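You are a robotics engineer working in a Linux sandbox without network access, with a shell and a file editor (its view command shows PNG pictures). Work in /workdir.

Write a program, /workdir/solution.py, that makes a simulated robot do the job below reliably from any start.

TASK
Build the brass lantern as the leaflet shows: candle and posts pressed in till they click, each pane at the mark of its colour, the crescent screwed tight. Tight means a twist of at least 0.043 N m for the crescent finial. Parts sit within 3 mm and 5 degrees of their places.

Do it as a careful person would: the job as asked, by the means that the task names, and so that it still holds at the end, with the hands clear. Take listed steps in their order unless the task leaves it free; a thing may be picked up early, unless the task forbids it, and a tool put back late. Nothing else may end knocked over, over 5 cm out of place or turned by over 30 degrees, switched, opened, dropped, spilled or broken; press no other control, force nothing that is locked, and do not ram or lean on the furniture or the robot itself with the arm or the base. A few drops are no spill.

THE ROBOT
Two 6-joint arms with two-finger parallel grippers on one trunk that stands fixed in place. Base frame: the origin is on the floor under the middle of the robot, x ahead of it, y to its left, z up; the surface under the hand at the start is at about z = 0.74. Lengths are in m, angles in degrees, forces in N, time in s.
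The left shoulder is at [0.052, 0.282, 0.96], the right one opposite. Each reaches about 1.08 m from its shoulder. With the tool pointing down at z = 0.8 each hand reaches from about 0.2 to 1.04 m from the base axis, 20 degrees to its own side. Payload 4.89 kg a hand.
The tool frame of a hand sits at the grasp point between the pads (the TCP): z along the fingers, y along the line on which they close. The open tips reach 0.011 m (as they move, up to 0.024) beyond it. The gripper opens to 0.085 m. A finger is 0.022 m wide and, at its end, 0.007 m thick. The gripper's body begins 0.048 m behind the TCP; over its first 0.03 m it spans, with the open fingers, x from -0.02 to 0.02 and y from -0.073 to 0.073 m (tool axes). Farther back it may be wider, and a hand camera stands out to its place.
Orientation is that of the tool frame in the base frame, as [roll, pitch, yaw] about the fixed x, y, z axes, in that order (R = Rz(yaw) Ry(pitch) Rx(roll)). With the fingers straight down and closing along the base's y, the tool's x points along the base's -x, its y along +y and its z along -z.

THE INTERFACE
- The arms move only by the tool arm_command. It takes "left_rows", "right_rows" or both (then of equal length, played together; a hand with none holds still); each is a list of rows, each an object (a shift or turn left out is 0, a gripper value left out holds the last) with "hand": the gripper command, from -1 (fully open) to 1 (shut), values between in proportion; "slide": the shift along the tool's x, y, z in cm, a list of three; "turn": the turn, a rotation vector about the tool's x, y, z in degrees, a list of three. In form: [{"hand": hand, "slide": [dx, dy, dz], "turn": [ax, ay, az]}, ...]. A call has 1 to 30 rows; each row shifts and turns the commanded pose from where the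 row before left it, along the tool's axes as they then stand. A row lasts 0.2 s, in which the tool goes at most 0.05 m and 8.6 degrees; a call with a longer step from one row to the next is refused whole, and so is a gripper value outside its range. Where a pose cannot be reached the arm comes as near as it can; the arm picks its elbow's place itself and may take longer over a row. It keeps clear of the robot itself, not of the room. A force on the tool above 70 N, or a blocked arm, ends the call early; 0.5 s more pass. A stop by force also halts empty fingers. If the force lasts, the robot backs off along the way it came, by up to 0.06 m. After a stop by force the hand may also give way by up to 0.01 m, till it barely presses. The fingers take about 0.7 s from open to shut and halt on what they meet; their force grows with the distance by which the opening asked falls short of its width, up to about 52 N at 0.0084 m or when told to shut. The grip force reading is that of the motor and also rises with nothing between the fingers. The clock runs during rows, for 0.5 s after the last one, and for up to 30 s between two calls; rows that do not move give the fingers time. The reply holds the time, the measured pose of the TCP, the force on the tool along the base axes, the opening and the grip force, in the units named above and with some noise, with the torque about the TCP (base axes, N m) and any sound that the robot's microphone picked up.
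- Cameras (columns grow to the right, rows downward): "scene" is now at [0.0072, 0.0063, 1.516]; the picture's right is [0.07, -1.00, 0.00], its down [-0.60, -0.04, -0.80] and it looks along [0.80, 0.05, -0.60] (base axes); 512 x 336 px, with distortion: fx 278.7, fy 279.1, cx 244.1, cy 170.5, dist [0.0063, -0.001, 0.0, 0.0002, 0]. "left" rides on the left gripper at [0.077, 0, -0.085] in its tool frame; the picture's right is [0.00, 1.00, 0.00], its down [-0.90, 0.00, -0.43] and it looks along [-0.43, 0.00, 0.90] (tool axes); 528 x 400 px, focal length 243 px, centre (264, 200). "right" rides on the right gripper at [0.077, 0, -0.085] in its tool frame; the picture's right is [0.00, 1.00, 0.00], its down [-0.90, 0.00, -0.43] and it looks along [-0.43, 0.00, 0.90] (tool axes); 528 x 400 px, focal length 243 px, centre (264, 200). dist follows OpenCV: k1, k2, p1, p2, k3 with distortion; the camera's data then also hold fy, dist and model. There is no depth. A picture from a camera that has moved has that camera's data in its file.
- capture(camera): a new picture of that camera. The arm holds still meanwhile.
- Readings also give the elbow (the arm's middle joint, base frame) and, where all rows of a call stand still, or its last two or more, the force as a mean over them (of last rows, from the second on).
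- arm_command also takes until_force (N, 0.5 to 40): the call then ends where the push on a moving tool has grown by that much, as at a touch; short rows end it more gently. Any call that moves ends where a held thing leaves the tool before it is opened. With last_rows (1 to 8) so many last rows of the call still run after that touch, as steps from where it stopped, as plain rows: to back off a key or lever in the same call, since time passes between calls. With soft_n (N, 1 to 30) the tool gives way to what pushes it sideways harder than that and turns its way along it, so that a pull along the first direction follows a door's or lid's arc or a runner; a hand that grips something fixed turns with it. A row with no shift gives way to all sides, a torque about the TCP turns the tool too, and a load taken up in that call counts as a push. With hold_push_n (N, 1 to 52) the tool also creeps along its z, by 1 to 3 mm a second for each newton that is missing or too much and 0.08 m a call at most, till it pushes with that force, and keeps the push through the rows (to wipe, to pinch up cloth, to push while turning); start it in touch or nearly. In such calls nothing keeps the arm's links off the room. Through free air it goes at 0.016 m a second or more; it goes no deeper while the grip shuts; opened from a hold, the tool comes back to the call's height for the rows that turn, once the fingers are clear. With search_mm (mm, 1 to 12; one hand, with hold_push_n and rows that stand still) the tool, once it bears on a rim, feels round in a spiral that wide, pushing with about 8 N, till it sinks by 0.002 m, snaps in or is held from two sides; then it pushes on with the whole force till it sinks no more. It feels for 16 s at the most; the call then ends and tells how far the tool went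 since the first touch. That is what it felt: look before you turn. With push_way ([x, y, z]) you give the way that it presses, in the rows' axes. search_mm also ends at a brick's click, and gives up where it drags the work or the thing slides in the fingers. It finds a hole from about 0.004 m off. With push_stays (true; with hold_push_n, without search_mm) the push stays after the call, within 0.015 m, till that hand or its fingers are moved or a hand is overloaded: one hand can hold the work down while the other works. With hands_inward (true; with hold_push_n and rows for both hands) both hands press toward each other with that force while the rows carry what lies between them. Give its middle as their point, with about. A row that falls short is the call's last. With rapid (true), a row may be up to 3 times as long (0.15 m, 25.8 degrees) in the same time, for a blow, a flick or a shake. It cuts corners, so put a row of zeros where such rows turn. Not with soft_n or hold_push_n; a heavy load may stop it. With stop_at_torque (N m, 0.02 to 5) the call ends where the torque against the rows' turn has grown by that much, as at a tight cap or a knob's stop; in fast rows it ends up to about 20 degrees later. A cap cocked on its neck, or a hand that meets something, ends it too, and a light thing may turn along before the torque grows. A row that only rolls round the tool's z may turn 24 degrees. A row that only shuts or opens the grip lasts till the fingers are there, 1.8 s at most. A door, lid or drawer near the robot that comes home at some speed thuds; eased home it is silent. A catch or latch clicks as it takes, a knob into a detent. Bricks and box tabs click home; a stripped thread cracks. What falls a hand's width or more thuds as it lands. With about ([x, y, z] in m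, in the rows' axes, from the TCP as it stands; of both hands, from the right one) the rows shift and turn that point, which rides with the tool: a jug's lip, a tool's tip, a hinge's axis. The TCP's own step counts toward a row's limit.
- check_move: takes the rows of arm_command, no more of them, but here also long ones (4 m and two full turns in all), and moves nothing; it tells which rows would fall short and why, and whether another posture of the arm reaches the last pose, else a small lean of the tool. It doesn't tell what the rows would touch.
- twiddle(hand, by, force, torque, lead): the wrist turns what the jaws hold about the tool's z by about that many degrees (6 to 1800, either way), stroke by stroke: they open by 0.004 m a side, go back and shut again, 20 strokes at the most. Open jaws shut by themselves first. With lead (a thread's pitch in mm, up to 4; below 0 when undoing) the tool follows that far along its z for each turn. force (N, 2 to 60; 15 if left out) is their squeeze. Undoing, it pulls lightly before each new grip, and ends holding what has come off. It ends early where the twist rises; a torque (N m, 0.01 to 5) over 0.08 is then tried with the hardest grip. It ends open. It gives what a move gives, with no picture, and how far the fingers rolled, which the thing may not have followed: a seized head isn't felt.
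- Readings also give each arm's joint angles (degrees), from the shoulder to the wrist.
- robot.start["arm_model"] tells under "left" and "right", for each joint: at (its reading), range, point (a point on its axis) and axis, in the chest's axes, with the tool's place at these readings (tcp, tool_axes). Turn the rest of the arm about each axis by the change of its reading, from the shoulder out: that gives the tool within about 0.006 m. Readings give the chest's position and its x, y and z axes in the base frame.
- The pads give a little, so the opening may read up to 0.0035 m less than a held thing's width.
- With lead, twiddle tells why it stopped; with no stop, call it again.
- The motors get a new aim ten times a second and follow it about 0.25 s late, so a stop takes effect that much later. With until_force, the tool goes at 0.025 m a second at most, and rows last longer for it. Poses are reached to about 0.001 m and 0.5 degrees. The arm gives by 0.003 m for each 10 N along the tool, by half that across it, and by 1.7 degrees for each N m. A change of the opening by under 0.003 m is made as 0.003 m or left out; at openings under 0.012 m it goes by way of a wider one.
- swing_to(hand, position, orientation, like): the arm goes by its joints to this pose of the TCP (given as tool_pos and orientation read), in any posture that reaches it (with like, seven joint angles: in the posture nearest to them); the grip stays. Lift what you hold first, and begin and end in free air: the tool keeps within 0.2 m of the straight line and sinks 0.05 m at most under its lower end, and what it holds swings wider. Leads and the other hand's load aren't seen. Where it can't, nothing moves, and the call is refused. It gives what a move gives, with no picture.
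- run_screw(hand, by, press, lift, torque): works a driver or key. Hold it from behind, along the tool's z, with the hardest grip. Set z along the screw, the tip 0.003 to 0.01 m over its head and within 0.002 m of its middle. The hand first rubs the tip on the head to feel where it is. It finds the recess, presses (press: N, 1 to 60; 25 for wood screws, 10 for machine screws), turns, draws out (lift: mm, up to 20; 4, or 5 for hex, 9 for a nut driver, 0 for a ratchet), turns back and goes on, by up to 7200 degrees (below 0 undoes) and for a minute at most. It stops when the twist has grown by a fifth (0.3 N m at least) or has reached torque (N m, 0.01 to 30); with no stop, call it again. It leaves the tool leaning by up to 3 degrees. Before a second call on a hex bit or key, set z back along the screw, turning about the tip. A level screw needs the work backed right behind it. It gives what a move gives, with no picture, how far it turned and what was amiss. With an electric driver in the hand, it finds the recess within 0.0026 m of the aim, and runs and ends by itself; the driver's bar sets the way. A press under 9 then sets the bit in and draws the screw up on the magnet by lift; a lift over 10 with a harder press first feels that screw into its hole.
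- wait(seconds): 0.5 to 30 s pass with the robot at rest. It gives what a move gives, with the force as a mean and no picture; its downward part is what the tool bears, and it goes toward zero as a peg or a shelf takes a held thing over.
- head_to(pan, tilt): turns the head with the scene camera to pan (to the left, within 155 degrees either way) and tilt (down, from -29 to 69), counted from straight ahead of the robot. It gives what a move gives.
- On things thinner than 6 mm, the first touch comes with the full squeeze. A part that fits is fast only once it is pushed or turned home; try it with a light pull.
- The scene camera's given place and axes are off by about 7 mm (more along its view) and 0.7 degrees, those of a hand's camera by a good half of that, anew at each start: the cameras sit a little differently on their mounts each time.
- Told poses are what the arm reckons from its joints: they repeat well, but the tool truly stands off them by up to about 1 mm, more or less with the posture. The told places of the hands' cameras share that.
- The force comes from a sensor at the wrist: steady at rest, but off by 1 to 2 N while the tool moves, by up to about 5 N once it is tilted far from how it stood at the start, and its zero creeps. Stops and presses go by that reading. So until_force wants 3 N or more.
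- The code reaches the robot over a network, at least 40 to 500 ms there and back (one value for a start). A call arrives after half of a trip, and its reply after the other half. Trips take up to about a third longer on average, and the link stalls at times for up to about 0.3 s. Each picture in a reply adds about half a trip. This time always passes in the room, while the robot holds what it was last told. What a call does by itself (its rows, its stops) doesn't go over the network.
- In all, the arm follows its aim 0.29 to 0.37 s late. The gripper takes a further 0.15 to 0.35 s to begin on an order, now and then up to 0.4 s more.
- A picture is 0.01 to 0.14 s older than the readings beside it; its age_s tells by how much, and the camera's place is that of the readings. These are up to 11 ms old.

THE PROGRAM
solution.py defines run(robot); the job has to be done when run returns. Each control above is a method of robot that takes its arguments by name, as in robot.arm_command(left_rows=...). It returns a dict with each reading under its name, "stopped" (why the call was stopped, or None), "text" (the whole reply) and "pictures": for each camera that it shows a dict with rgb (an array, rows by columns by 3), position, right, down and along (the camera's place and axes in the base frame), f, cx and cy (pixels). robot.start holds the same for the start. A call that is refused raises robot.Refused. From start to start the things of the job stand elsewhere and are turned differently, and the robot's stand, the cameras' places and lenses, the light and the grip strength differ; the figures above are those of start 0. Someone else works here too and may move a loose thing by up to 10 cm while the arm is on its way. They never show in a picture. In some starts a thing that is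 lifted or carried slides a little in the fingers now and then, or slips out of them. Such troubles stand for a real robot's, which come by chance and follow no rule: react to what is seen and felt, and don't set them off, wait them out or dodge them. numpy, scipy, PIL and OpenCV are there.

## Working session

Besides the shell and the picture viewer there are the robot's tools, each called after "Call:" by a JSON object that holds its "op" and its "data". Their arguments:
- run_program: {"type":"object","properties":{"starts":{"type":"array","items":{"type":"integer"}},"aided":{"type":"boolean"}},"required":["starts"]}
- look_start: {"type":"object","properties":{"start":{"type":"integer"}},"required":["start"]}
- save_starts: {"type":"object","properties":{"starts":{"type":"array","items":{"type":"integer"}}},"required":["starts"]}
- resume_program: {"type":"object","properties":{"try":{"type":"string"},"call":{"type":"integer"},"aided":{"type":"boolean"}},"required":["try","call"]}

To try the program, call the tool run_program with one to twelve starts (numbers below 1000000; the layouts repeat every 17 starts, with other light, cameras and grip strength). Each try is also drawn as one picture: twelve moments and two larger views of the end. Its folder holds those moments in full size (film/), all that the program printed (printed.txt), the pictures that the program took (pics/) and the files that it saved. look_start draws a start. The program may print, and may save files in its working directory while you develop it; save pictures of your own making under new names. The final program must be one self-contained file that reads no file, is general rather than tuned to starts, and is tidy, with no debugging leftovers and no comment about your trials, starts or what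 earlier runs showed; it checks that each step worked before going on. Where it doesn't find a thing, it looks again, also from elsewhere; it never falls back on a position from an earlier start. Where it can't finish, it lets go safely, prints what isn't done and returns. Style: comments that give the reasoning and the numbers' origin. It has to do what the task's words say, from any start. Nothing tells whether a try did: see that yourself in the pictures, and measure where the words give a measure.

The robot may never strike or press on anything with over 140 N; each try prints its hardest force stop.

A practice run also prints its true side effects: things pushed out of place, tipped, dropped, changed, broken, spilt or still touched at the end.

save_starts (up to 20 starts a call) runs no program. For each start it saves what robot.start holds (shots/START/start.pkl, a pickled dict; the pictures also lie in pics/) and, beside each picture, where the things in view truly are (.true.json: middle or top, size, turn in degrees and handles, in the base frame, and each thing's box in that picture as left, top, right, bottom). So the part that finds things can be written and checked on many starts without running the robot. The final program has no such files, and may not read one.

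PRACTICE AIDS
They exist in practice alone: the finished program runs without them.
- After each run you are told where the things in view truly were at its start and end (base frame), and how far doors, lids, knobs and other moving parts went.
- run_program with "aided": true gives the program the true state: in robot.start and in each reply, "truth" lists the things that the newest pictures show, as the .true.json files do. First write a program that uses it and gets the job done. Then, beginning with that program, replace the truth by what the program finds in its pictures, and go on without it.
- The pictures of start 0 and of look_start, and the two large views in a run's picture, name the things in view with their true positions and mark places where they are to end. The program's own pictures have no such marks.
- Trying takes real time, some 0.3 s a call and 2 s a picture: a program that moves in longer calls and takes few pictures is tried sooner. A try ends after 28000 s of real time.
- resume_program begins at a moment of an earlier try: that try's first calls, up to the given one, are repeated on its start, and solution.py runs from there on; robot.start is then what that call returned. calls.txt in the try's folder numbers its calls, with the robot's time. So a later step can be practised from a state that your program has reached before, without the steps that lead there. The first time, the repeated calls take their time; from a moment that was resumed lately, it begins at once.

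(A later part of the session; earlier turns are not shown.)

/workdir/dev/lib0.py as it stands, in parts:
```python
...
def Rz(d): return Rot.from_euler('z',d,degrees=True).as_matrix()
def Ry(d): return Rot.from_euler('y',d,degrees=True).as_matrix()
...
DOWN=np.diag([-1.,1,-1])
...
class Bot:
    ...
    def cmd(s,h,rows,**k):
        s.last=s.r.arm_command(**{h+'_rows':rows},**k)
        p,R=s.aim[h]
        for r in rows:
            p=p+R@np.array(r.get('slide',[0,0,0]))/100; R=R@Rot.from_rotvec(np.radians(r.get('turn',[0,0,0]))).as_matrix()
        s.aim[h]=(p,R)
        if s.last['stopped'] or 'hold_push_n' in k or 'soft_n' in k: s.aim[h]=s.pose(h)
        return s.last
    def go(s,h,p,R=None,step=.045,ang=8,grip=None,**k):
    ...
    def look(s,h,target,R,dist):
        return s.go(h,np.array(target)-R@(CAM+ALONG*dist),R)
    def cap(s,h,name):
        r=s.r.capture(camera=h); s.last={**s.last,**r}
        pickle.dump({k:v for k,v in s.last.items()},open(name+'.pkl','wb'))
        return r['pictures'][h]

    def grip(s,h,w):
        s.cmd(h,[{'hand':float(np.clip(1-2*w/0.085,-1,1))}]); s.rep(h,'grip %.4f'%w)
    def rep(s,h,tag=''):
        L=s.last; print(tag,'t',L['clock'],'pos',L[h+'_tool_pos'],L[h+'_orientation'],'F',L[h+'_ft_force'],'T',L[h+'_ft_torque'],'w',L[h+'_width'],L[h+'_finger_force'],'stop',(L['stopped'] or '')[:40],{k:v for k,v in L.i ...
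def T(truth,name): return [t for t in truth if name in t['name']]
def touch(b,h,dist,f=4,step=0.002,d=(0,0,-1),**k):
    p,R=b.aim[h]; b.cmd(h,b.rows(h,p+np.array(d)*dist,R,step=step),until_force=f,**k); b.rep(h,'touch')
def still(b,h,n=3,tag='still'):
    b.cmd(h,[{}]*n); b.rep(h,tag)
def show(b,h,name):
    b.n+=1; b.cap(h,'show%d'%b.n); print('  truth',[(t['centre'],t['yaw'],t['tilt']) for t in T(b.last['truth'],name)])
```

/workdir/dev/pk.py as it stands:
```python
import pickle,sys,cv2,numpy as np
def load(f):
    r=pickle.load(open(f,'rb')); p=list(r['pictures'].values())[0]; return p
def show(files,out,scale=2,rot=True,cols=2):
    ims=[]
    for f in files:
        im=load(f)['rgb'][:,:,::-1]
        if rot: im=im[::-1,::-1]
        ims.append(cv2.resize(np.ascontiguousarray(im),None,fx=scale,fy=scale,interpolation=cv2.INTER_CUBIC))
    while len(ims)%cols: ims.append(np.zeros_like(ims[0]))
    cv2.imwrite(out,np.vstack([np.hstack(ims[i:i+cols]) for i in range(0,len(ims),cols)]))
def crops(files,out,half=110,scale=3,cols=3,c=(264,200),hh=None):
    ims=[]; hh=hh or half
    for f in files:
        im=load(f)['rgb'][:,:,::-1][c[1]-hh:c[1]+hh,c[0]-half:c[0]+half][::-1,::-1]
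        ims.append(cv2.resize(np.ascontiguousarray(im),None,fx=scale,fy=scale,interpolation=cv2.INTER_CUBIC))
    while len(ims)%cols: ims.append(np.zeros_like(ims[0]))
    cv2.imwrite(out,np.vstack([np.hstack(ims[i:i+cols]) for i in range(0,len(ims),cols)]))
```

View /workdir/view/a.png

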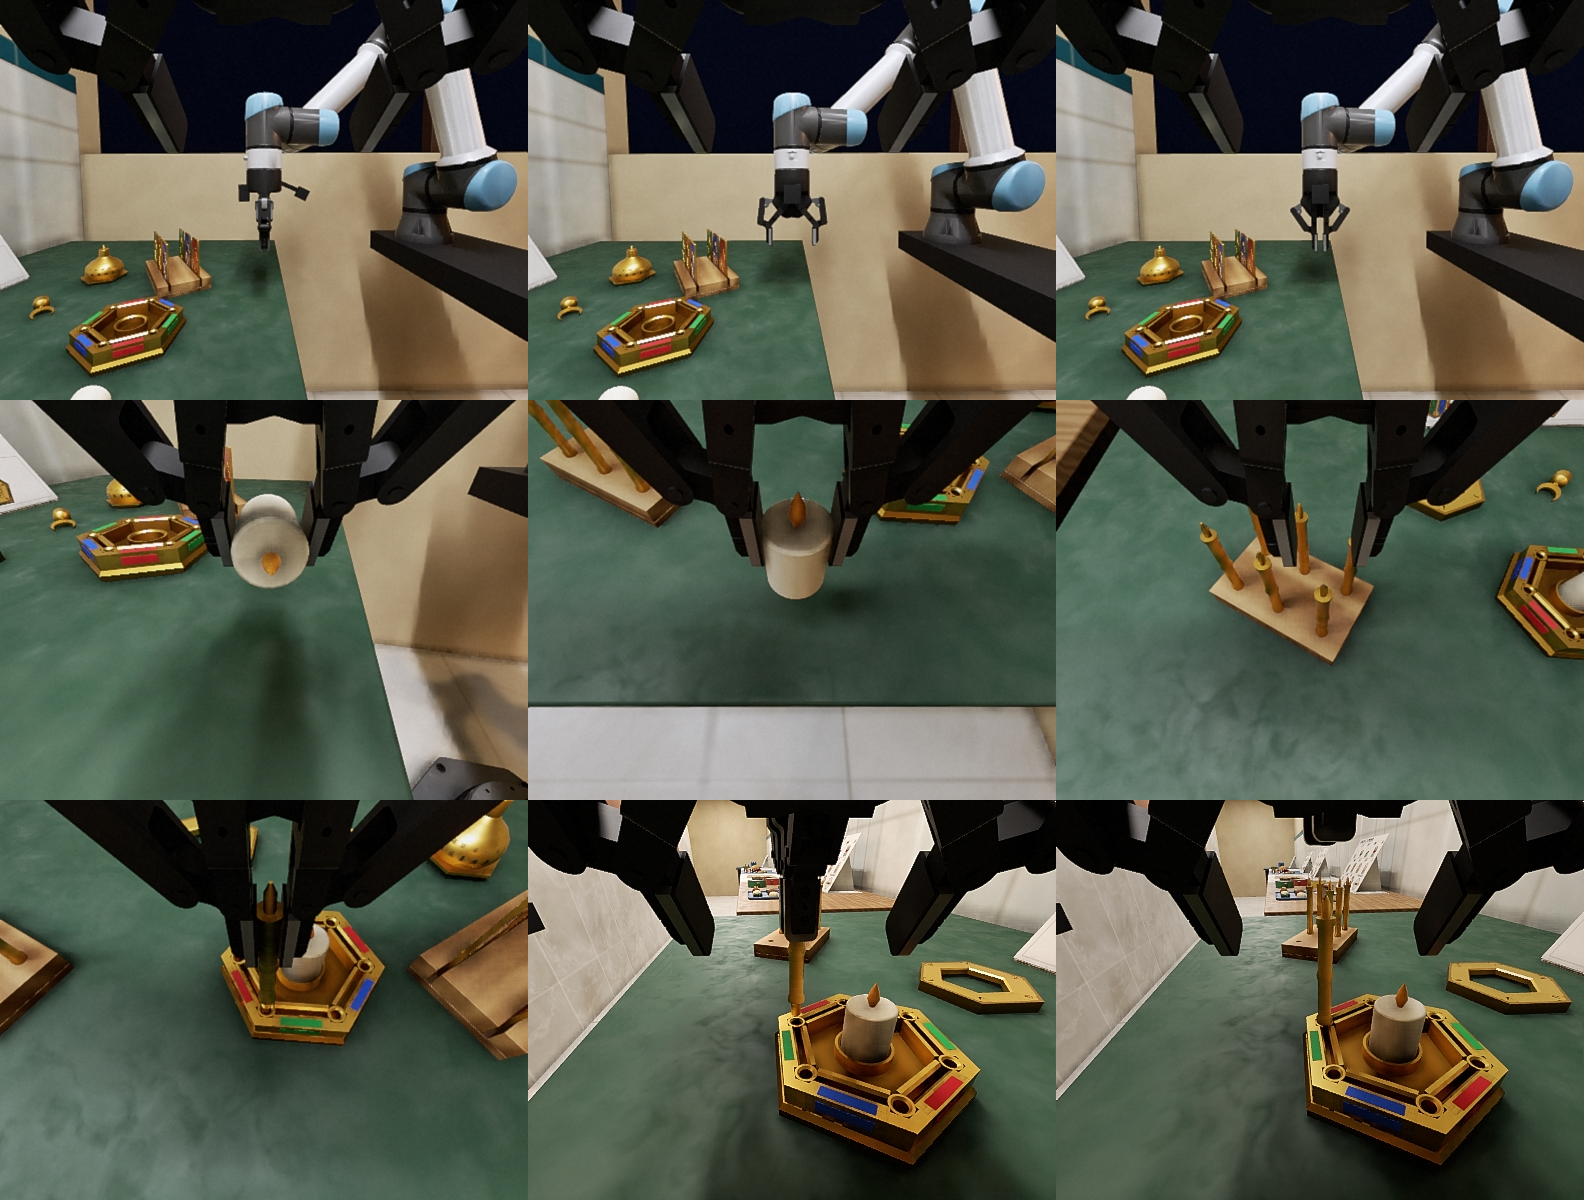

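```bash
cd /workdir; cat >> dev/lib0.py <<'E'
Z=np.array([0,0,1.])
def frame(x,z): return np.array([x,np.cross(z,x),z]).T
def wrap(a,p=360): return (a+p/2)%p-p/2
def extra(b): return [l for l in b.last['text'].split('\n') if not l.startswith(('left','right','chest','head','clock'))]
E
cat dev/lib0.py > solution.py; cat >> solution.py <<'E'
def run(robot):
    b=Bot(robot); tr=robot.start['truth']; h='left'
    base=np.array([0.7524,-0.037,0.74]); by=85.5
    b.go('right',[0.55,-0.35,1.0],DOWN)
    b.go('left',[0.7,0.12,0.95],Rz(-79)@DOWN)
    c=T(tr,'candle')[0]; a=Rz(c['yaw'])[:,0]; foot=np.array(c['centre'])-0.0315*a
    t=np.radians(30); R=frame(a*np.cos(t)-Z*np.sin(t),-a*np.sin(t)-Z*np.cos(t))
    g=foot+a*0.027
    b.grip(h,0.06); b.go(h,g+[0,0,.08],Rz(-79)@DOWN)
    b.go(h,g+[0,0,.014],Rz(-79)@DOWN); b.grip(h,0.03); b.go(h,g+[0,0,.05])
    g=np.array([0.6,0.1,0.758]); b.go(h,g+[0,0,.05]); b.go(h,g+[0,0,.017]); touch(b,h,.01); b.grip(h,0.06); b.go(h,g+[0,0,.06])
    p=g-R[:,2]*0.012
    b.go(h,p+[0,0,.05],R); b.go(h,p,R,until_force=6); b.grip(h,0.03); b.go(h,p+[0,0,.06])
    Q=Rot.from_rotvec(np.cross(a,Z)*np.pi/2).as_matrix(); R2=Q@R
    g2=np.array([0.6,0.1,0.74+0.027]); p2=g2-R2[:,2]*0.012
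    b.go(h,p2+[0,0,.06],R2); b.go(h,p2+[0,0,.006],R2); touch(b,h,.012); b.grip(h,0.06); b.go(h,p2-R2[:,2]*.03+[0,0,.05]); show(b,h,'candle')
    c=np.array(T(b.last['truth'],'candle')[0]['centre'])
    b.go(h,[c[0],c[1],0.86],DOWN); b.go(h,[c[0],c[1],0.785]); b.grip(h,0); b.go(h,[c[0],c[1],0.85])
    b.go(h,[base[0],base[1],0.85]); b.go(h,[base[0],base[1],0.815])
    def press(forces):
        for f in forces:
            print('F',f,end=' '); touch(b,h,0.025,f)
            if 'click' in b.last['text']: print(extra(b)); break
    press([4,12,16,20,25,30,40,40])
    b.grip(h,0.05); b.go(h,[base[0],base[1],0.9]); show(b,h,'candle'); b.grip(h,0.03)
    for k,P in enumerate(T(tr,'post')):
        c=np.array(P['centre']); R=Rz(-30)@DOWN
        b.go(h,[c[0],c[1],0.92],R); b.go(h,[c[0],c[1],0.85]); b.grip(h,0); b.go(h,[c[0],c[1],0.99])
        s=base+Rz(by+60*k)@[0.0574,0,0]
        b.go(h,[s[0],s[1],0.99]); b.go(h,[s[0],s[1],0.875])
        if k<2: press([4,12,16,20,25,30,40,40])
        elif k<4: press([4,40])
        else:
            touch(b,h,.025); b.cmd(h,[{}]*10,hold_push_n=35); b.rep(h,'hold'); print(extra(b))
        b.grip(h,0.03); b.go(h,[s[0],s[1],0.92])
    show(b,h,'post'); b.go(h,[0.65,0.3,1.0],DOWN); h='right'; b.grip(h,0.02)
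    b.go(h,[0.65,-0.15,1.0],DOWN)
    slots={'green':[0,3],'blue':[1,4],'red':[2,5]}
    for P in T(tr,'pane'):
        c=np.array(P['centre']); R=Rz(P['yaw'])@DOWN
        b.go(h,[c[0],c[1],0.92],R); b.go(h,[c[0],c[1],0.853]); b.grip(h,0); b.go(h,[c[0],c[1],0.985])
        k=slots[P['name'].split()[0]].pop(); ang=by+90+60*k; s=base+Rz(ang)@[0.0497,0,0]
        R=Rz(wrap(ang+90,180))@DOWN
        b.go(h,[s[0],s[1],0.985],R); b.go(h,[s[0],s[1],0.88],until_force=5); press([4,10])
        b.grip(h,0.02); b.go(h,[s[0],s[1],0.92])
    show(b,h,'pane')
E
```

```text
(no output)
```

Call:
{"op": "run_program", "data": {"starts": [15], "aided": true}}

```text
start 15: the program ran to its end; ended at 362 s after 176 calls; force stops 3, the hardest at 74 N; side effects: none; picture: runs/007_start15/film.png
truly, at the start (base frame, m): lantern base middle [0.752, -0.037, 0.754], turned 85.0 degrees; red pane middle [0.706, -0.225, 0.798], turned -58.0 degrees; green pane middle [0.828, -0.302, 0.798], turned -58.0 degrees; blue pane middle [0.74, -0.281, 0.798], turned -58.0 degrees; red pane middle [0.794, -0.247, 0.798], turned -58.0 degrees; green pane middle [0.774, -0.336, 0.798], turned -58.0 degrees; blue pane middle [0.76, -0.192, 0.798], turned -58.0 degrees; lantern crown middle [0.956, 0.071, 0.747], turned 174.0 degrees; lantern dome middle [0.938, -0.264, 0.781], turned -99.0 degrees; battery candle middle [0.716, 0.123, 0.758], turned 101.0 degrees; lantern post middle [0.763, 0.35, 0.806], turned -120.0 degrees; lantern post middle [0.736, 0.302, 0.806], turned -120.0 degrees; lantern post middle [0.709, 0.254, 0.806], turned -120.0 degrees; lantern post middle [0.812, 0.322, 0.806], turned -120.0 degrees; lantern post middle [0.785, 0.274, 0.806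], turned -120.0 degrees; lantern post middle [0.757, 0.226, 0.806], turned -120.0 degrees
truly, at the end (base frame, m): lantern base middle [0.753, -0.038, 0.754], turned 85.0 degrees; red pane middle [0.73, 0.007, 0.802], turned 25.0 degrees; green pane middle [0.805, -0.041, 0.802], turned 85.0 degrees; blue pane middle [0.78, 0.004, 0.802], turned -34.0 degrees; red pane middle [0.774, -0.083, 0.802], turned 25.0 degrees; green pane middle [0.703, -0.033, 0.802], turned 86.0 degrees; blue pane middle [0.723, -0.08, 0.802], turned -35.0 degrees; lantern crown middle [0.956, 0.071, 0.747], turned 174.0 degrees; lantern dome middle [0.938, -0.264, 0.781], turned -99.0 degrees; battery candle middle [0.753, -0.038, 0.784], turned -83.0 degrees; lantern post middle [0.757, 0.02, 0.811], turned -120.0 degrees; lantern post middle [0.705, -0.005, 0.811], turned -120.0 degrees; lantern post middle [0.7, -0.062, 0.811], turned -120.0 degrees; lantern post middle [0.748, -0.095, 0.811], turned -120.0 degrees; lantern post middle [0.8, -0.071, 0.811], turned -109.0 degrees; lantern post middle [0.805, -0.013, 0.811], turned -120.0 degrees
0.02 0.1 stop  {'stops so far': '3, the hardest at 74 N'}
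grip 0.0000 t 300.1 pos [0.7931, -0.2472, 0.8521] [179.9, -0.1, 122.2] F [1.2, 0.1, 0.6] T [0.1, -0.03, -0.01] w 0.0044 35.8 stop  {'stops so far': '3, the hardest at 74 N'}
F 4 touch t 312.6 pos [0.7738, -0.0826, 0.8561] [179.8, -0.1, -154.6] F [0.8, -0.2, 3.2] T [-0.13, 0.14, 0.0] w 0.0044 35.4 stop  {'stops so far': '3, the hardest at 74 N'}
F 10 touch t 314.0 pos [0.7739, -0.0826, 0.8561] [179.7, -0.1, -154.6] F [1.4, 0.1, 0.7] T [-0.07, 0.12, 0.01] w 0.0044 35.5 stop stopped in row 4 (right hand): the force {'stops so far': '3, the hardest at 74 N'}
grip 0.0200 t 315.3 pos [0.7739, -0.0827, 0.8561] [179.7, -0.1, -154.6] F [0.7, 0.3, 0.3] T [-0.04, 0.11, 0.01] w 0.02 0.1 stop  {'stops so far': '3, the hardest at 74 N'}
grip 0.0000 t 321.8 pos [0.7738, -0.3355, 0.8536] [179.9, 0.1, 121.9] F [0.6, 0.1, 0.3] T [-0.02, 0.1, 0.0] w 0.0044 35.8 stop  {'stops so far': '3, the hardest at 74 N'}
F 4 touch t 335.8 pos [0.7025, -0.0324, 0.8575] [-179.8, -0.1, -94.5] F [0.6, 0.0, 0.4] T [0.01, 0.08, 0.0] w 0.0044 35.6 stop stopped in row 13 (right hand): the forc {'stops so far': '3, the hardest at 74 N'}
F 10 touch t 337.2 pos [0.7027, -0.0325, 0.8575] [-179.8, -0.1, -94.5] F [0.4, 0.3, 1.3] T [-0.01, 0.03, 0.02] w 0.0044 35.8 stop stopped in row 4 (right hand): the force {'stops so far': '3, the hardest at 74 N'}
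grip 0.0200 t 338.8 pos [0.7027, -0.0325, 0.8575] [-179.8, -0.1, -94.5] F [0.4, 0.1, 0.5] T [-0.02, 0.07, 0.02] w 0.02 0.1 stop  {'stops so far': '3, the hardest at 74 N'}
grip 0.0000 t 346.6 pos [0.7605, -0.1916, 0.853] [-179.8, -0.1, 122.3] F [1.0, -0.2, 0.0] T [0.03, 0.15, 0.0] w 0.0044 35.4 stop  {'stops so far': '3, the hardest at 74 N'}
F 4 touch t 357.5 pos [0.724, -0.0778, 0.8568] [-179.9, 0.0, 145.5] F [0.1, -0.3, 3.3] T [0.03, 0.23, 0.01] w 0.0044 35.2 stop  {'stops so far': '3, the hardest at 74 N'}
F 10 touch t 359.0 pos [0.7243, -0.0776, 0.8568] [-179.9, 0.0, 145.5] F [1.4, -0.2, 1.0] T [0.02, 0.2, 0.0] w 0.0044 35.6 stop stopped in row 5 (right hand): the force {'stops so far': '3, the hardest at 74 N'}
grip 0.0200 t 360.5 pos [0.7244, -0.0776, 0.8568] [-179.9, 0.0, 145.5] F [1.3, 0.1, 0.0] T [-0.01, 0.19, 0.0] w 0.02 0.0 stop  {'stops so far': '3, the hardest at 74 N'}
  truth [([0.73, 0.007, 0.802], 25.0, 0), ([0.805, -0.041, 0.802], 85.0, 3), ([0.78, 0.004, 0.802], -34.0, 0), ([0.774, -0.083, 0.802], 25.0, 0), ([0.703, -0.033, 0.802], 86.0, 0), ([0.723, -0.08, 0.802], -35.0, 2)]
```

```bash
cd /workdir; D=$(ls -d runs/* | tail -1); grep -v '^grip 0.0[1-9]' $D/printed.txt | sed 's/stop stopped in row/SR/; s/(.... hand): the force//; s/T \[[^]]*\]//' | cut -c1-210 | head -60; tail -1 $D/calls.txt
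```

```text
touch t 15.4 pos [0.5998, 0.1001, 0.7723] [-179.9, 0.0, 101.0] F [0.5, -0.1, 0.8]  w 0.0356 22.4 SR 4   {}
touch t 31.5 pos [0.6022, 0.09, 0.7732] [179.9, -59.9, 101.1] F [0.3, 2.2, 0.6]  w 0.0356 22.4 SR 6   {}
  truth [([0.6, 0.101, 0.772], -85.0, 0)]
grip 0.0000 t 40.6 pos [0.5999, 0.1004, 0.7855] [179.8, -0.1, 179.8] F [0.2, 0.3, 0.4]  w 0.0356 38.8 stop  {}
F 4 touch t 47.1 pos [0.7523, -0.0372, 0.7987] [180.0, 0.0, 179.8] F [0.3, 0.2, 0.8]  w 0.0356 37.3 SR 11  {}
F 12 touch t 48.8 pos [0.7525, -0.0372, 0.7987] [179.9, 0.0, 179.8] F [0.3, 0.3, 1.2]  w 0.0356 38.6 SR 6   {}
F 16 touch t 50.6 pos [0.7526, -0.0372, 0.7986] [179.9, 0.0, 179.8] F [0.0, 0.3, 2.2]  w 0.0356 38.2 SR 6   {}
F 20 touch t 52.7 pos [0.7527, -0.0372, 0.7986] [179.9, 0.0, 179.8] F [-0.3, 0.3, 2.2]  w 0.0356 38.1 SR 8   {}
F 25 touch t 55.2 pos [0.7523, -0.0369, 0.7974] [179.8, 0.0, 179.8] F [-2.8, 1.0, 0.4]  w 0.0356 38.5 SR 9   {'heard': 'snap'}
F 30 touch t 57.8 pos [0.7523, -0.0368, 0.7974] [179.9, 0.1, 179.8] F [-0.8, 0.3, 2.7]  w 0.0356 38.6 SR 10  {}
F 40 touch t 61.1 pos [0.7534, -0.0371, 0.7928] [-180.0, 0.5, 179.7] F [-8.1, 6.3, 39.5]  w 0.0356 38.5 stop  {}
F 40 touch t 64.0 pos [0.7551, -0.0374, 0.7856] [180.0, 0.3, 179.7] F [-2.2, 1.9, 5.1]  w 0.0356 38.1 SR 12  {'heard': 'pop', 'stops so far': '1, the hardest at 70 N'}
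  truth [([0.753, -0.038, 0.784], -83.0, 0)]
grip 0.0000 t 73.6 pos [0.7636, 0.3495, 0.8502] [179.7, 0.1, 150.2] F [0.0, -0.2, 0.9]  w 0.0128 39.3 stop  {'stops so far': '1, the hardest at 70 N'}
F 4 touch t 83.6 pos [0.758, 0.0196, 0.8554] [179.6, 0.1, 150.2] F [-0.1, 0.1, 1.2]  w 0.0128 38.8 SR 12  {'stops so far': '1, the hardest at 70 N'}
F 12 touch t 85.3 pos [0.7582, 0.0197, 0.8542] [179.6, 0.1, 150.3] F [-1.6, 2.2, -0.1]  w 0.0128 38.7 SR 6   {'heard': 'snap', 'stops so far': '1, the hardest at 70 N'}
F 16 touch t 87.3 pos [0.758, 0.0201, 0.8542] [179.7, 0.1, 150.2] F [-1.7, 1.7, 2.8]  w 0.0128 39.0 SR 7   {'stops so far': '1, the hardest at 70 N'}
F 20 touch t 89.3 pos [0.7579, 0.02, 0.8541] [179.6, 0.2, 150.3] F [0.2, 0.6, 1.0]  w 0.0128 38.4 SR 7   {'stops so far': '1, the hardest at 70 N'}
F 25 touch t 92.2 pos [0.759, 0.0194, 0.8483] [179.7, 0.3, 150.3] F [0.6, 0.1, 0.4]  w 0.0128 38.7 SR 11  {'stops so far': '1, the hardest at 70 N'}
F 30 touch t 95.5 pos [0.7596, 0.0192, 0.8388] [179.7, 0.5, 150.3] F [-2.3, 3.1, 26.5]  w 0.0128 38.9 stop  {'stops so far': '1, the hardest at 70 N'}
F 40 touch t 98.8 pos [0.7601, 0.0188, 0.8179] [179.7, 0.6, 150.2] F [-2.2, 2.3, 34.5]  w 0.0128 38.8 stop  {'stops so far': '1, the hardest at 70 N'}
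F 40 touch t 101.8 pos [0.7604, 0.0187, 0.8176] [179.8, 0.7, 150.2] F [-4.2, 1.6, 4.0]  w 0.0128 38.8 SR 13  {'stops so far': '2, the hardest at 74 N'}
grip 0.0000 t 109.5 pos [0.7376, 0.3015, 0.8483] [179.9, -0.1, 150.2] F [-0.5, -0.1, 0.5]  w 0.0128 38.9 stop  {'stops so far': '2, the hardest at 74 N'}
F 4 touch t 119.3 pos [0.7073, -0.0051, 0.8534] [179.9, -0.1, 150.2] F [-0.3, -0.6, 0.8]  w 0.0128 38.5 SR 13  {'stops so far': '2, the hardest at 74 N'}
F 12 touch t 121.0 pos [0.7074, -0.0054, 0.8534] [179.9, 0.0, 150.2] F [0.0, -0.8, 1.3]  w 0.0128 39.2 SR 5   {'stops so far': '2, the hardest at 74 N'}
F 16 touch t 122.8 pos [0.7071, -0.0053, 0.8521] [180.0, -0.1, 150.2] F [-3.8, 0.0, 1.9]  w 0.0128 38.8 SR 6   {'heard': 'snap', 'stops so far': '2, the hardest at 74 N'}
F 20 touch t 124.9 pos [0.7067, -0.0052, 0.8521] [179.9, -0.1, 150.2] F [-0.8, 0.1, 0.9]  w 0.0128 38.9 SR 7   {'stops so far': '2, the hardest at 74 N'}
F 25 touch t 127.1 pos [0.7069, -0.0054, 0.8518] [179.9, -0.1, 150.2] F [-1.4, -0.2, 1.0]  w 0.0128 38.5 SR 8   {'stops so far': '2, the hardest at 74 N'}
F 30 touch t 130.4 pos [0.7084, -0.0062, 0.8397] [179.9, 0.3, 150.2] F [-2.5, -0.4, 24.9]  w 0.0128 38.9 stop  {'stops so far': '2, the hardest at 74 N'}
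F 40 touch t 133.7 pos [0.7085, -0.0062, 0.8182] [179.9, 0.5, 150.2] F [-1.4, -1.4, 29.9]  w 0.0128 38.8 stop  {'stops so far': '2, the hardest at 74 N'}
F 40 touch t 136.8 pos [0.7087, -0.0063, 0.8179] [179.9, 0.5, 150.2] F [-4.4, 1.6, 4.4]  w 0.0128 38.0 SR 13  {'stops so far': '3, the hardest at 74 N'}
grip 0.0000 t 144.5 pos [0.7102, 0.2539, 0.848] [-179.9, 0.2, 150.3] F [0.0, -0.6, 0.4]  w 0.0128 39.1 stop  {'stops so far': '3, the hardest at 74 N'}
F 4 touch t 153.1 pos [0.7023, -0.0624, 0.8531] [-179.9, 0.2, 150.3] F [0.3, -0.1, 1.0]  w 0.0128 39.2 SR 13  {'stops so far': '3, the hardest at 74 N'}
F 40 touch t 156.4 pos [0.7033, -0.0634, 0.8426] [-179.8, 0.7, 150.3] F [-2.9, 0.5, 25.9]  w 0.0128 38.6 stop  {'heard': 'snap', 'stops so far': '3, the hardest at 74 N'}
grip 0.0000 t 164.8 pos [0.814, 0.3219, 0.8505] [180.0, 0.0, 149.8] F [-0.5, -0.4, 0.3]  w 0.0128 38.8 stop  {'stops so far': '3, the hardest at 74 N'}
F 4 touch t 173.4 pos [0.7483, -0.0949, 0.8553] [-179.9, -0.3, 149.8] F [0.3, 0.0, 0.3]  w 0.0128 39.4 SR 12  {'stops so far': '3, the hardest at 74 N'}
F 40 touch t 176.8 pos [0.7496, -0.0957, 0.8458] [-179.9, 0.2, 149.7] F [-1.0, 0.4, 26.3]  w 0.0128 38.9 stop  {'heard': 'snap', 'stops so far': '3, the hardest at 74 N'}
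grip 0.0000 t 185.2 pos [0.7847, 0.2744, 0.8509] [179.9, -0.2, 149.7] F [-0.1, -0.1, -0.2]  w 0.0128 38.9 stop  {'stops so far': '3, the hardest at 74 N'}
UNREACHABLE left [np.float64(0.7997048432269036), np.float64(-0.06951171799948541), 0.99] (array([24.8063369 , 70.71587592,  0.        , 70.71587592, 90.        ,
       -5.1936631 ]), np.float64(-0.006005729396742376))
touch t 192.1 pos [0.7995, -0.068, 0.8687] [179.9, -0.2, 149.7] F [0.0, -0.3, 0.1]  w 0.0128 38.5 SR 7   {'stops so far': '3, the hardest at 74 N'}
hold t 194.8 pos [0.8002, -0.0698, 0.8444] [-180.0, 0.7, 149.9] F [-1.7, -1.8, 28.7]  w 0.0124 38.8 stop  {'heard': 'snap', 'stops so far': '3, the hardest at 74 N'}
['heard: snap', 'stops so far: 3, the hardest at 74 N']
grip 0.0000 t 203.9 pos [0.756, 0.2266, 0.8352] [179.8, -0.5, 149.9] F [0.6, 0.3, 0.1]  w 0.0128 38.8 stop  {'stops so far': '3, the hardest at 74 N'}
touch t 211.6 pos [0.8038, -0.0119, 0.8404] [179.8, -0.5, 149.9] F [0.1, 0.2, 0.6]  w 0.0128 38.5 SR 12  {'stops so far': '3, the hardest at 74 N'}
hold t 214.3 pos [0.8049, -0.0123, 0.8229] [179.8, 0.1, 149.9] F [-0.4, -0.1, 24.1]  w 0.0128 38.7 stop  {'heard': 'snap', 'stops so far': '3, the hardest at 74 N'}
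['heard: snap', 'stops so far: 3, the hardest at 74 N']
  truth [([0.757, 0.02, 0.811], -120.0, 0), ([0.705, -0.005, 0.811], -120.0, 0), ([0.7, -0.062, 0.811], -120.0, 0), ([0.748, -0.095, 0.811], -120.0, 0), ([0.8, -0.071, 0.811], -109.0, 0), ([0.805, -0.013, 0.811
grip 0.0000 t 230.8 pos [0.7061, -0.2256, 0.8532] [179.9, -0.2, 121.8] F [0.5, -0.5, 0.2]  w 0.0044 35.5 stop  {'stops so far': '3, the hardest at 74 N'}
F 4 touch t 243.7 pos [0.7313, 0.0069, 0.8574] [180.0, -0.1, -154.6] F [0.8, 0.9, 1.1]  w 0.0044 35.3 SR 13 (right hand): the forc {'stops so far': '3, the hardest at 74 N'}
F 10 touch t 245.2 pos [0.7313, 0.0071, 0.8574] [180.0, -0.1, -154.6] F [0.3, 0.4, 1.4]  w 0.0044 35.2 SR 5 (right hand): the force {'stops so far': '3, the hardest at 74 N'}
grip 0.0000 t 253.1 pos [0.8288, -0.302, 0.8525] [179.9, 0.1, 122.1] F [0.2, 0.5, -0.1]  w 0.0044 35.2 stop  {'stops so far': '3, the hardest at 74 N'}
F 4 touch t 267.1 pos [0.8024, -0.0406, 0.8563] [-179.9, 0.1, -94.5] F [0.1, 0.2, 2.5]  w 0.0044 35.3 stop  {'stops so far': '3, the hardest at 74 N'}
F 10 touch t 268.7 pos [0.8028, -0.0406, 0.8563] [-179.9, 0.1, -94.5] F [0.1, 0.0, 1.0]  w 0.0044 35.5 SR 5 (right hand): the force {'stops so far': '3, the hardest at 74 N'}
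grip 0.0000 t 277.9 pos [0.7396, -0.2813, 0.8527] [179.8, -0.2, 122.1] F [0.2, 0.0, -0.2]  w 0.0044 35.4 stop  {'stops so far': '3, the hardest at 74 N'}
F 4 touch t 291.3 pos [0.7805, 0.004, 0.8567] [179.9, 0.1, 145.6] F [0.7, -0.4, 3.6]  w 0.0044 35.4 stop  {'stops so far': '3, the hardest at 74 N'}
F 10 touch t 292.9 pos [0.7808, 0.0041, 0.8567] [-180.0, 0.1, 145.6] F [1.0, 0.3, 1.0]  w 0.0044 35.9 SR 5 (right hand): the force {'stops so far': '3, the hardest at 74 N'}
grip 0.0000 t 300.1 pos [0.7931, -0.2472, 0.8521] [179.9, -0.1, 122.2] F [1.2, 0.1, 0.6]  w 0.0044 35.8 stop  {'stops so far': '3, the hardest at 74 N'}
F 4 touch t 312.6 pos [0.7738, -0.0826, 0.8561] [179.8, -0.1, -154.6] F [0.8, -0.2, 3.2]  w 0.0044 35.4 stop  {'stops so far': '3, the hardest at 74 N'}
F 10 touch t 314.0 pos [0.7739, -0.0826, 0.8561] [179.7, -0.1, -154.6] F [1.4, 0.1, 0.7]  w 0.0044 35.5 SR 4 (right hand): the force {'stops so far': '3, the hardest at 74 N'}
176 361.7 s capture
```

```bash
cd /workdir
sed -i "s/and k not in('text',/and k not in('stops so far','text',/" dev/lib0.py
cat dev/lib0.py > solution.py; cat >> solution.py <<'E'
def run(robot):
    b=Bot(robot); h='left'
    base=np.array([0.7528,-0.0375,0.74]); by=85.5
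    b.cap('right','lantern0')
    b.go('right',[0.62,-0.3,1.0],Rz(60)@DOWN); b.grip('right',0.085)
    b.look('right',base+[0,0,.09],Rz(60)@Ry(-25)@DOWN,.25); b.cap('right','lantern1')
    b.go('right',[0.6,-0.3,1.0],Rz(60)@DOWN)
    c=np.array([0.956,0.071,0.747]); R=Rz(-6)@Ry(-25)@DOWN
    g=c+Rz(84)@[0.05,0,0]; g[2]=0.7405+0.0015+0.0047; p=g-R[:,2]*0.023
    b.grip(h,0.045); b.go(h,[0.85,0.15,0.92],R); b.go(h,p+[0,0,.05]); b.cap(h,'crown_pre'); b.go(h,p,until_force=5); b.rep(h); b.grip(h,0); b.go(h,p+[0,0,.06]); still(b,h); b.cap(h,'crown_held')
    b.go(h,[0.85,0.15,0.95]); b.go(h,[0.65,0.15,1.0]);
    b.go(h,[0.62,0.08,1.0],Rz(-90)@Ry(-70)@DOWN)
    b.go('right',[0.60,-0.2,0.96],Rz(90)@Ry(-85)@DOWN); b.cap('right','crown_under0')
    b.go('right',[0.60,-0.08,0.98]); b.cap('right','crown_under1')
    b.go('right',[0.60,-0.2,1.0]); b.go('right',[0.6,-0.3,1.0],Rz(60)@DOWN)
    b.go(h,[0.65,0.15,1.0],R)
    Q=Rz(wrap(by-174,60)-60); cn=base+[0,0,.1125+.007]; p2=cn+Q@(p-c)
    b.go(h,p2+[0,0,.04],Q@R); b.cap(h,'crown_over')
    b.look('right',base+[0,0,.11],Rz(60)@Ry(-45)@DOWN,.24); b.cap('right','crown_side')
    print(p2)
    touch(b,h,0.05,4,0.002); b.cap('right','crown_side1'); touch(b,h,0.02,8,0.002); b.cap('right','crown_side2'); show(b,h,'crown')
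E
```

```text
(no output)
```

Call:
{"op": "resume_program", "data": {"try": "007_start15", "call": 176, "aided": true}}

```text
start 15: the program ran to its end; ended at 416 s after 34 calls; force stops 3, the hardest at 74 N; side effects: ln crown is still touched; picture: runs/008_start15/film.png
truly, at the start (base frame, m): lantern base middle [0.752, -0.037, 0.754], turned 85.0 degrees; red pane middle [0.706, -0.225, 0.798], turned -58.0 degrees; green pane middle [0.828, -0.302, 0.798], turned -58.0 degrees; blue pane middle [0.74, -0.281, 0.798], turned -58.0 degrees; red pane middle [0.794, -0.247, 0.798], turned -58.0 degrees; green pane middle [0.774, -0.336, 0.798], turned -58.0 degrees; blue pane middle [0.76, -0.192, 0.798], turned -58.0 degrees; lantern crown middle [0.956, 0.071, 0.747], turned 174.0 degrees; lantern dome middle [0.938, -0.264, 0.781], turned -99.0 degrees; battery candle middle [0.716, 0.123, 0.758], turned 101.0 degrees; lantern post middle [0.763, 0.35, 0.806], turned -120.0 degrees; lantern post middle [0.736, 0.302, 0.806], turned -120.0 degrees; lantern post middle [0.709, 0.254, 0.806], turned -120.0 degrees; lantern post middle [0.812, 0.322, 0.806], turned -120.0 degrees; lantern post middle [0.785, 0.274, 0.806], turned -120.0 degrees; lantern post middle [0.757, 0.226, 0.806], turned -120.0 degrees
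truly, at the end (base frame, m): lantern base middle [0.753, -0.038, 0.754], turned 85.0 degrees; red pane middle [0.73, 0.007, 0.802], turned 25.0 degrees; green pane middle [0.805, -0.041, 0.802], turned 85.0 degrees; blue pane middle [0.78, 0.004, 0.802], turned -34.0 degrees; red pane middle [0.774, -0.083, 0.802], turned 25.0 degrees; green pane middle [0.703, -0.033, 0.802], turned 86.0 degrees; blue pane middle [0.723, -0.08, 0.802], turned -35.0 degrees; lantern crown middle [0.754, -0.038, 0.855], turned 85.0 degrees; lantern dome middle [0.938, -0.264, 0.781], turned -99.0 degrees; lantern post middle [0.757, 0.02, 0.811], turned -120.0 degrees; lantern post middle [0.705, -0.005, 0.811], turned -120.0 degrees; lantern post middle [0.7, -0.062, 0.811], turned -120.0 degrees; lantern post middle [0.748, -0.095, 0.811], turned -120.0 degrees; lantern post middle [0.8, -0.071, 0.811], turned -109.0 degrees; lantern post middle [0.805, -0.013, 0.811], turned -120.0 degrees; crescent finial middle [0.949, -0.106, 0.748], turned -136.0 degrees
grip 0.0850 t 366.9 pos [0.6198, -0.2999, 1.0004] [-179.8, 0.0, -119.9] F [0.3, -0.1, -0.4] T [0.02, 0.06, 0.0] w 0.0853 0.2 stop  {}
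grip 0.0450 t 372.7 pos [0.6496, 0.2999, 0.9898] [179.6, -0.7, -180.0] F [0.8, 0.2, -0.4] T [-0.06, 0.1, -0.01] w 0.0452 0.1 stop  {}
 t 379.1 pos [0.9511, 0.1223, 0.7673] [179.9, 25.0, 174.1] F [0.7, -0.4, 0.3] T [0.06, 0.1, 0.05] w 0.0452 0.1 stop  {}
grip 0.0000 t 381.2 pos [0.9511, 0.1222, 0.7672] [179.9, 25.0, 174.1] F [1.1, -0.3, 0.3] T [0.06, 0.09, 0.03] w 0.026 39.1 stop  {}
still t 383.7 pos [0.9509, 0.1223, 0.8277] [179.8, 24.9, 174.1] F [0.9, -0.1, -1.4] T [0.07, 0.08, 0.0] w 0.026 38.7 stop  {}
[ 0.80340851 -0.0317327   0.88004508]
touch t 413.9 pos [0.8034, -0.0314, 0.8756] [-179.9, 25.0, 85.9] F [-0.2, -0.3, -0.3] T [0.03, -0.15, 0.0] w 0.026 39.2 stop stopped in row 26 (left hand): the force {}
touch t 415.5 pos [0.8034, -0.0314, 0.8756] [-179.9, 25.0, 85.9] F [-0.6, 0.0, 0.5] T [-0.06, -0.18, 0.02] w 0.026 38.5 stop stopped in row 4 (left hand): the force  {}
  truth [([0.754, -0.038, 0.855], 85.0, 0)]
```

```bash
cd /workdir; D=$(ls -d runs/* | tail -1); echo $D; cut -c1-220 $D/printed.txt | head -32; tail -1 $D/calls.txt; cd dev; python3 -c "
from pk import *
d='../$D/'
show([d+n+'.pkl' for n in ['lantern1','crown_held','crown_under0','crown_under1','crown_side','crown_side2']],'../view/a.png',1.4,cols=2)
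"
```

```text
runs/008_start15
grip 0.0850 t 366.9 pos [0.6198, -0.2999, 1.0004] [-179.8, 0.0, -119.9] F [0.3, -0.1, -0.4] T [0.02, 0.06, 0.0] w 0.0853 0.2 stop  {}
grip 0.0450 t 372.7 pos [0.6496, 0.2999, 0.9898] [179.6, -0.7, -180.0] F [0.8, 0.2, -0.4] T [-0.06, 0.1, -0.01] w 0.0452 0.1 stop  {}
 t 379.1 pos [0.9511, 0.1223, 0.7673] [179.9, 25.0, 174.1] F [0.7, -0.4, 0.3] T [0.06, 0.1, 0.05] w 0.0452 0.1 stop  {}
grip 0.0000 t 381.2 pos [0.9511, 0.1222, 0.7672] [179.9, 25.0, 174.1] F [1.1, -0.3, 0.3] T [0.06, 0.09, 0.03] w 0.026 39.1 stop  {}
still t 383.7 pos [0.9509, 0.1223, 0.8277] [179.8, 24.9, 174.1] F [0.9, -0.1, -1.4] T [0.07, 0.08, 0.0] w 0.026 38.7 stop  {}
[ 0.80340851 -0.0317327   0.88004508]
touch t 413.9 pos [0.8034, -0.0314, 0.8756] [-179.9, 25.0, 85.9] F [-0.2, -0.3, -0.3] T [0.03, -0.15, 0.0] w 0.026 39.2 stop stopped in row 26 (left hand): the force {}
touch t 415.5 pos [0.8034, -0.0314, 0.8756] [-179.9, 25.0, 85.9] F [-0.6, 0.0, 0.5] T [-0.06, -0.18, 0.02] w 0.026 38.5 stop stopped in row 4 (left hand): the force  {}
  truth [([0.754, -0.038, 0.855], 85.0, 0)]
210 415.7 s capture
```

View /workdir/view/a.png

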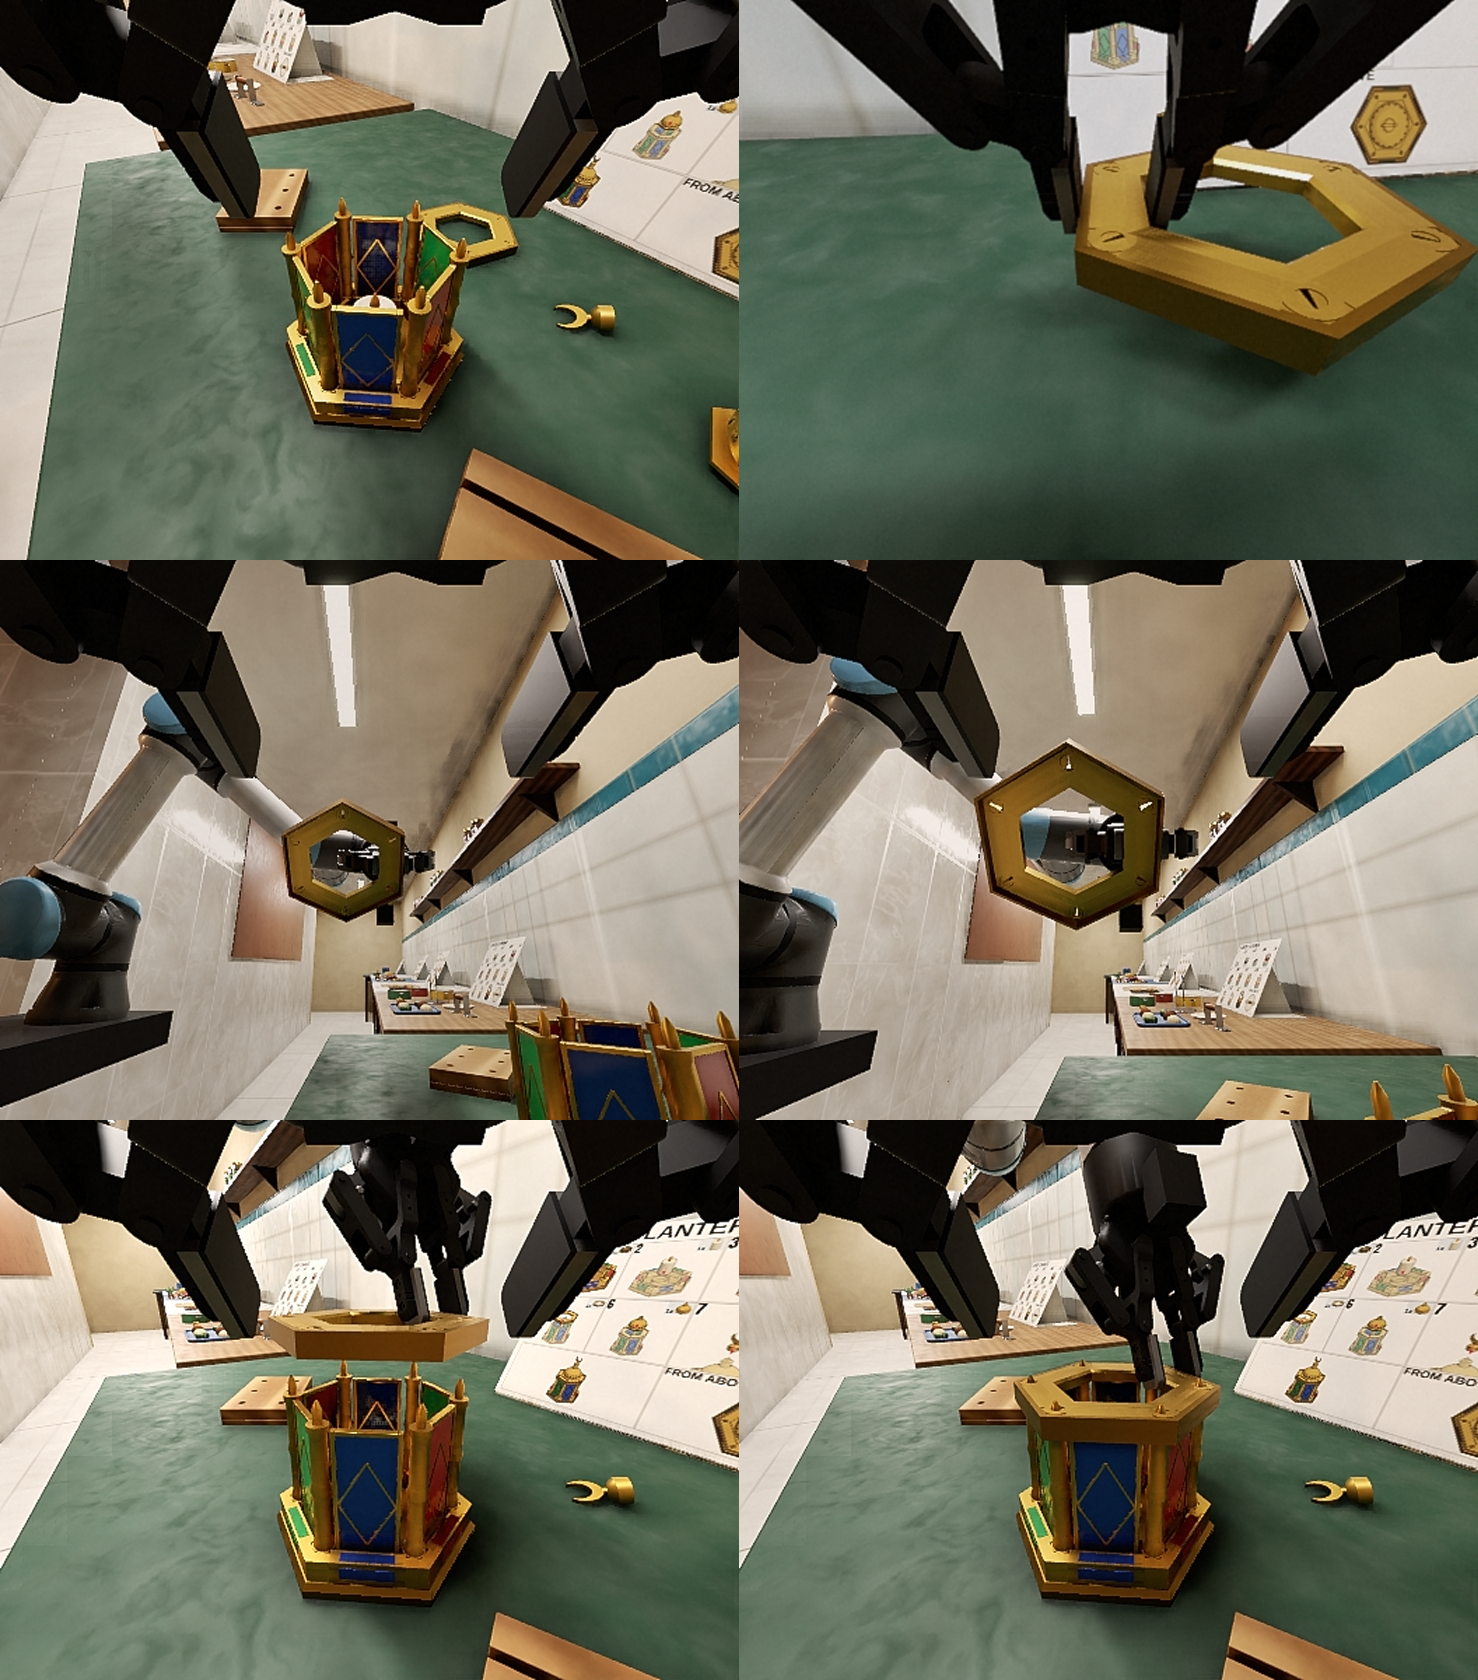

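```bash
cd /workdir; cat dev/lib0.py > solution.py; cat >> solution.py <<'E'
def run(robot):
    b=Bot(robot); h='left'
    base=np.array([0.7528,-0.0375,0.74]); by=85.5
    b.grip(h,0.042); p,R=b.aim[h]; b.go(h,p+[0,0,.06]); b.cap('right','crown_on'); b.go(h,[0.65,0.25,1.0],Rz(-60)@DOWN); b.grip(h,0.085)
    h='right'
    b.go(h,[0.7,-0.25,0.98],DOWN); c=np.array([0.938,-0.264,0.74]); b.grip(h,0.045)
    b.go(h,[0.88,-0.264,0.9]); b.cap(h,'dome_pre'); b.go(h,c+[0,0,.13]); b.go(h,c+[0,0,.081],until_force=5); b.grip(h,0); b.go(h,c+[0,0,.13]); still(b,h); b.cap(h,'dome_held')
    b.go(h,[0.8,-0.27,0.95]); b.go(h,[0.62,-0.1,1.0],Rz(90)@Ry(-40)@DOWN)
    b.go('left',[0.60,0.08,0.98],Rz(-90)@Ry(-75)@DOWN); b.cap('left','dome_under0')
    b.go(h,[0.60,-0.1,1.05],DOWN); b.cap('left','dome_under1'); b.go('left',[0.60,0.08,1.1],Rz(-90)@Ry(-64)@DOWN); b.cap('left','grip0')
    b.go(h,[0.60,-0.1,1.05],Rz(90)@DOWN); b.cap('left','grip1')
    b.go('left',[0.62,0.25,1.0],Rz(-70)@Ry(-45)@DOWN)
    R=Rz(wrap(by+99,60))@DOWN
    b.go(h,base+[0,0,.24],R); b.go(h,base+[0,0,.225],R); b.cap(h,'dome_over')
    b.look('left',base+[0,0,.14],Rz(-70)@Ry(-45)@DOWN,.24); b.cap('left','dome_side')
    touch(b,h,0.04); touch(b,h,0.02,8); b.cap('left','dome_side1'); b.grip(h,0.045); b.go(h,base+[0,0,.26]); show(b,'left','dome')
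    b.go(h,[0.8,-0.2,0.98]); 
    for i,(yaw,tilt) in enumerate([(0,10),(60,15),(30,25)]):
        if b.look(h,[0.949,-0.106,0.748],Rz(yaw)@Ry(-tilt)@DOWN,.24): b.cap(h,'cres%d'%i)
E
```

```text
(no output)
```

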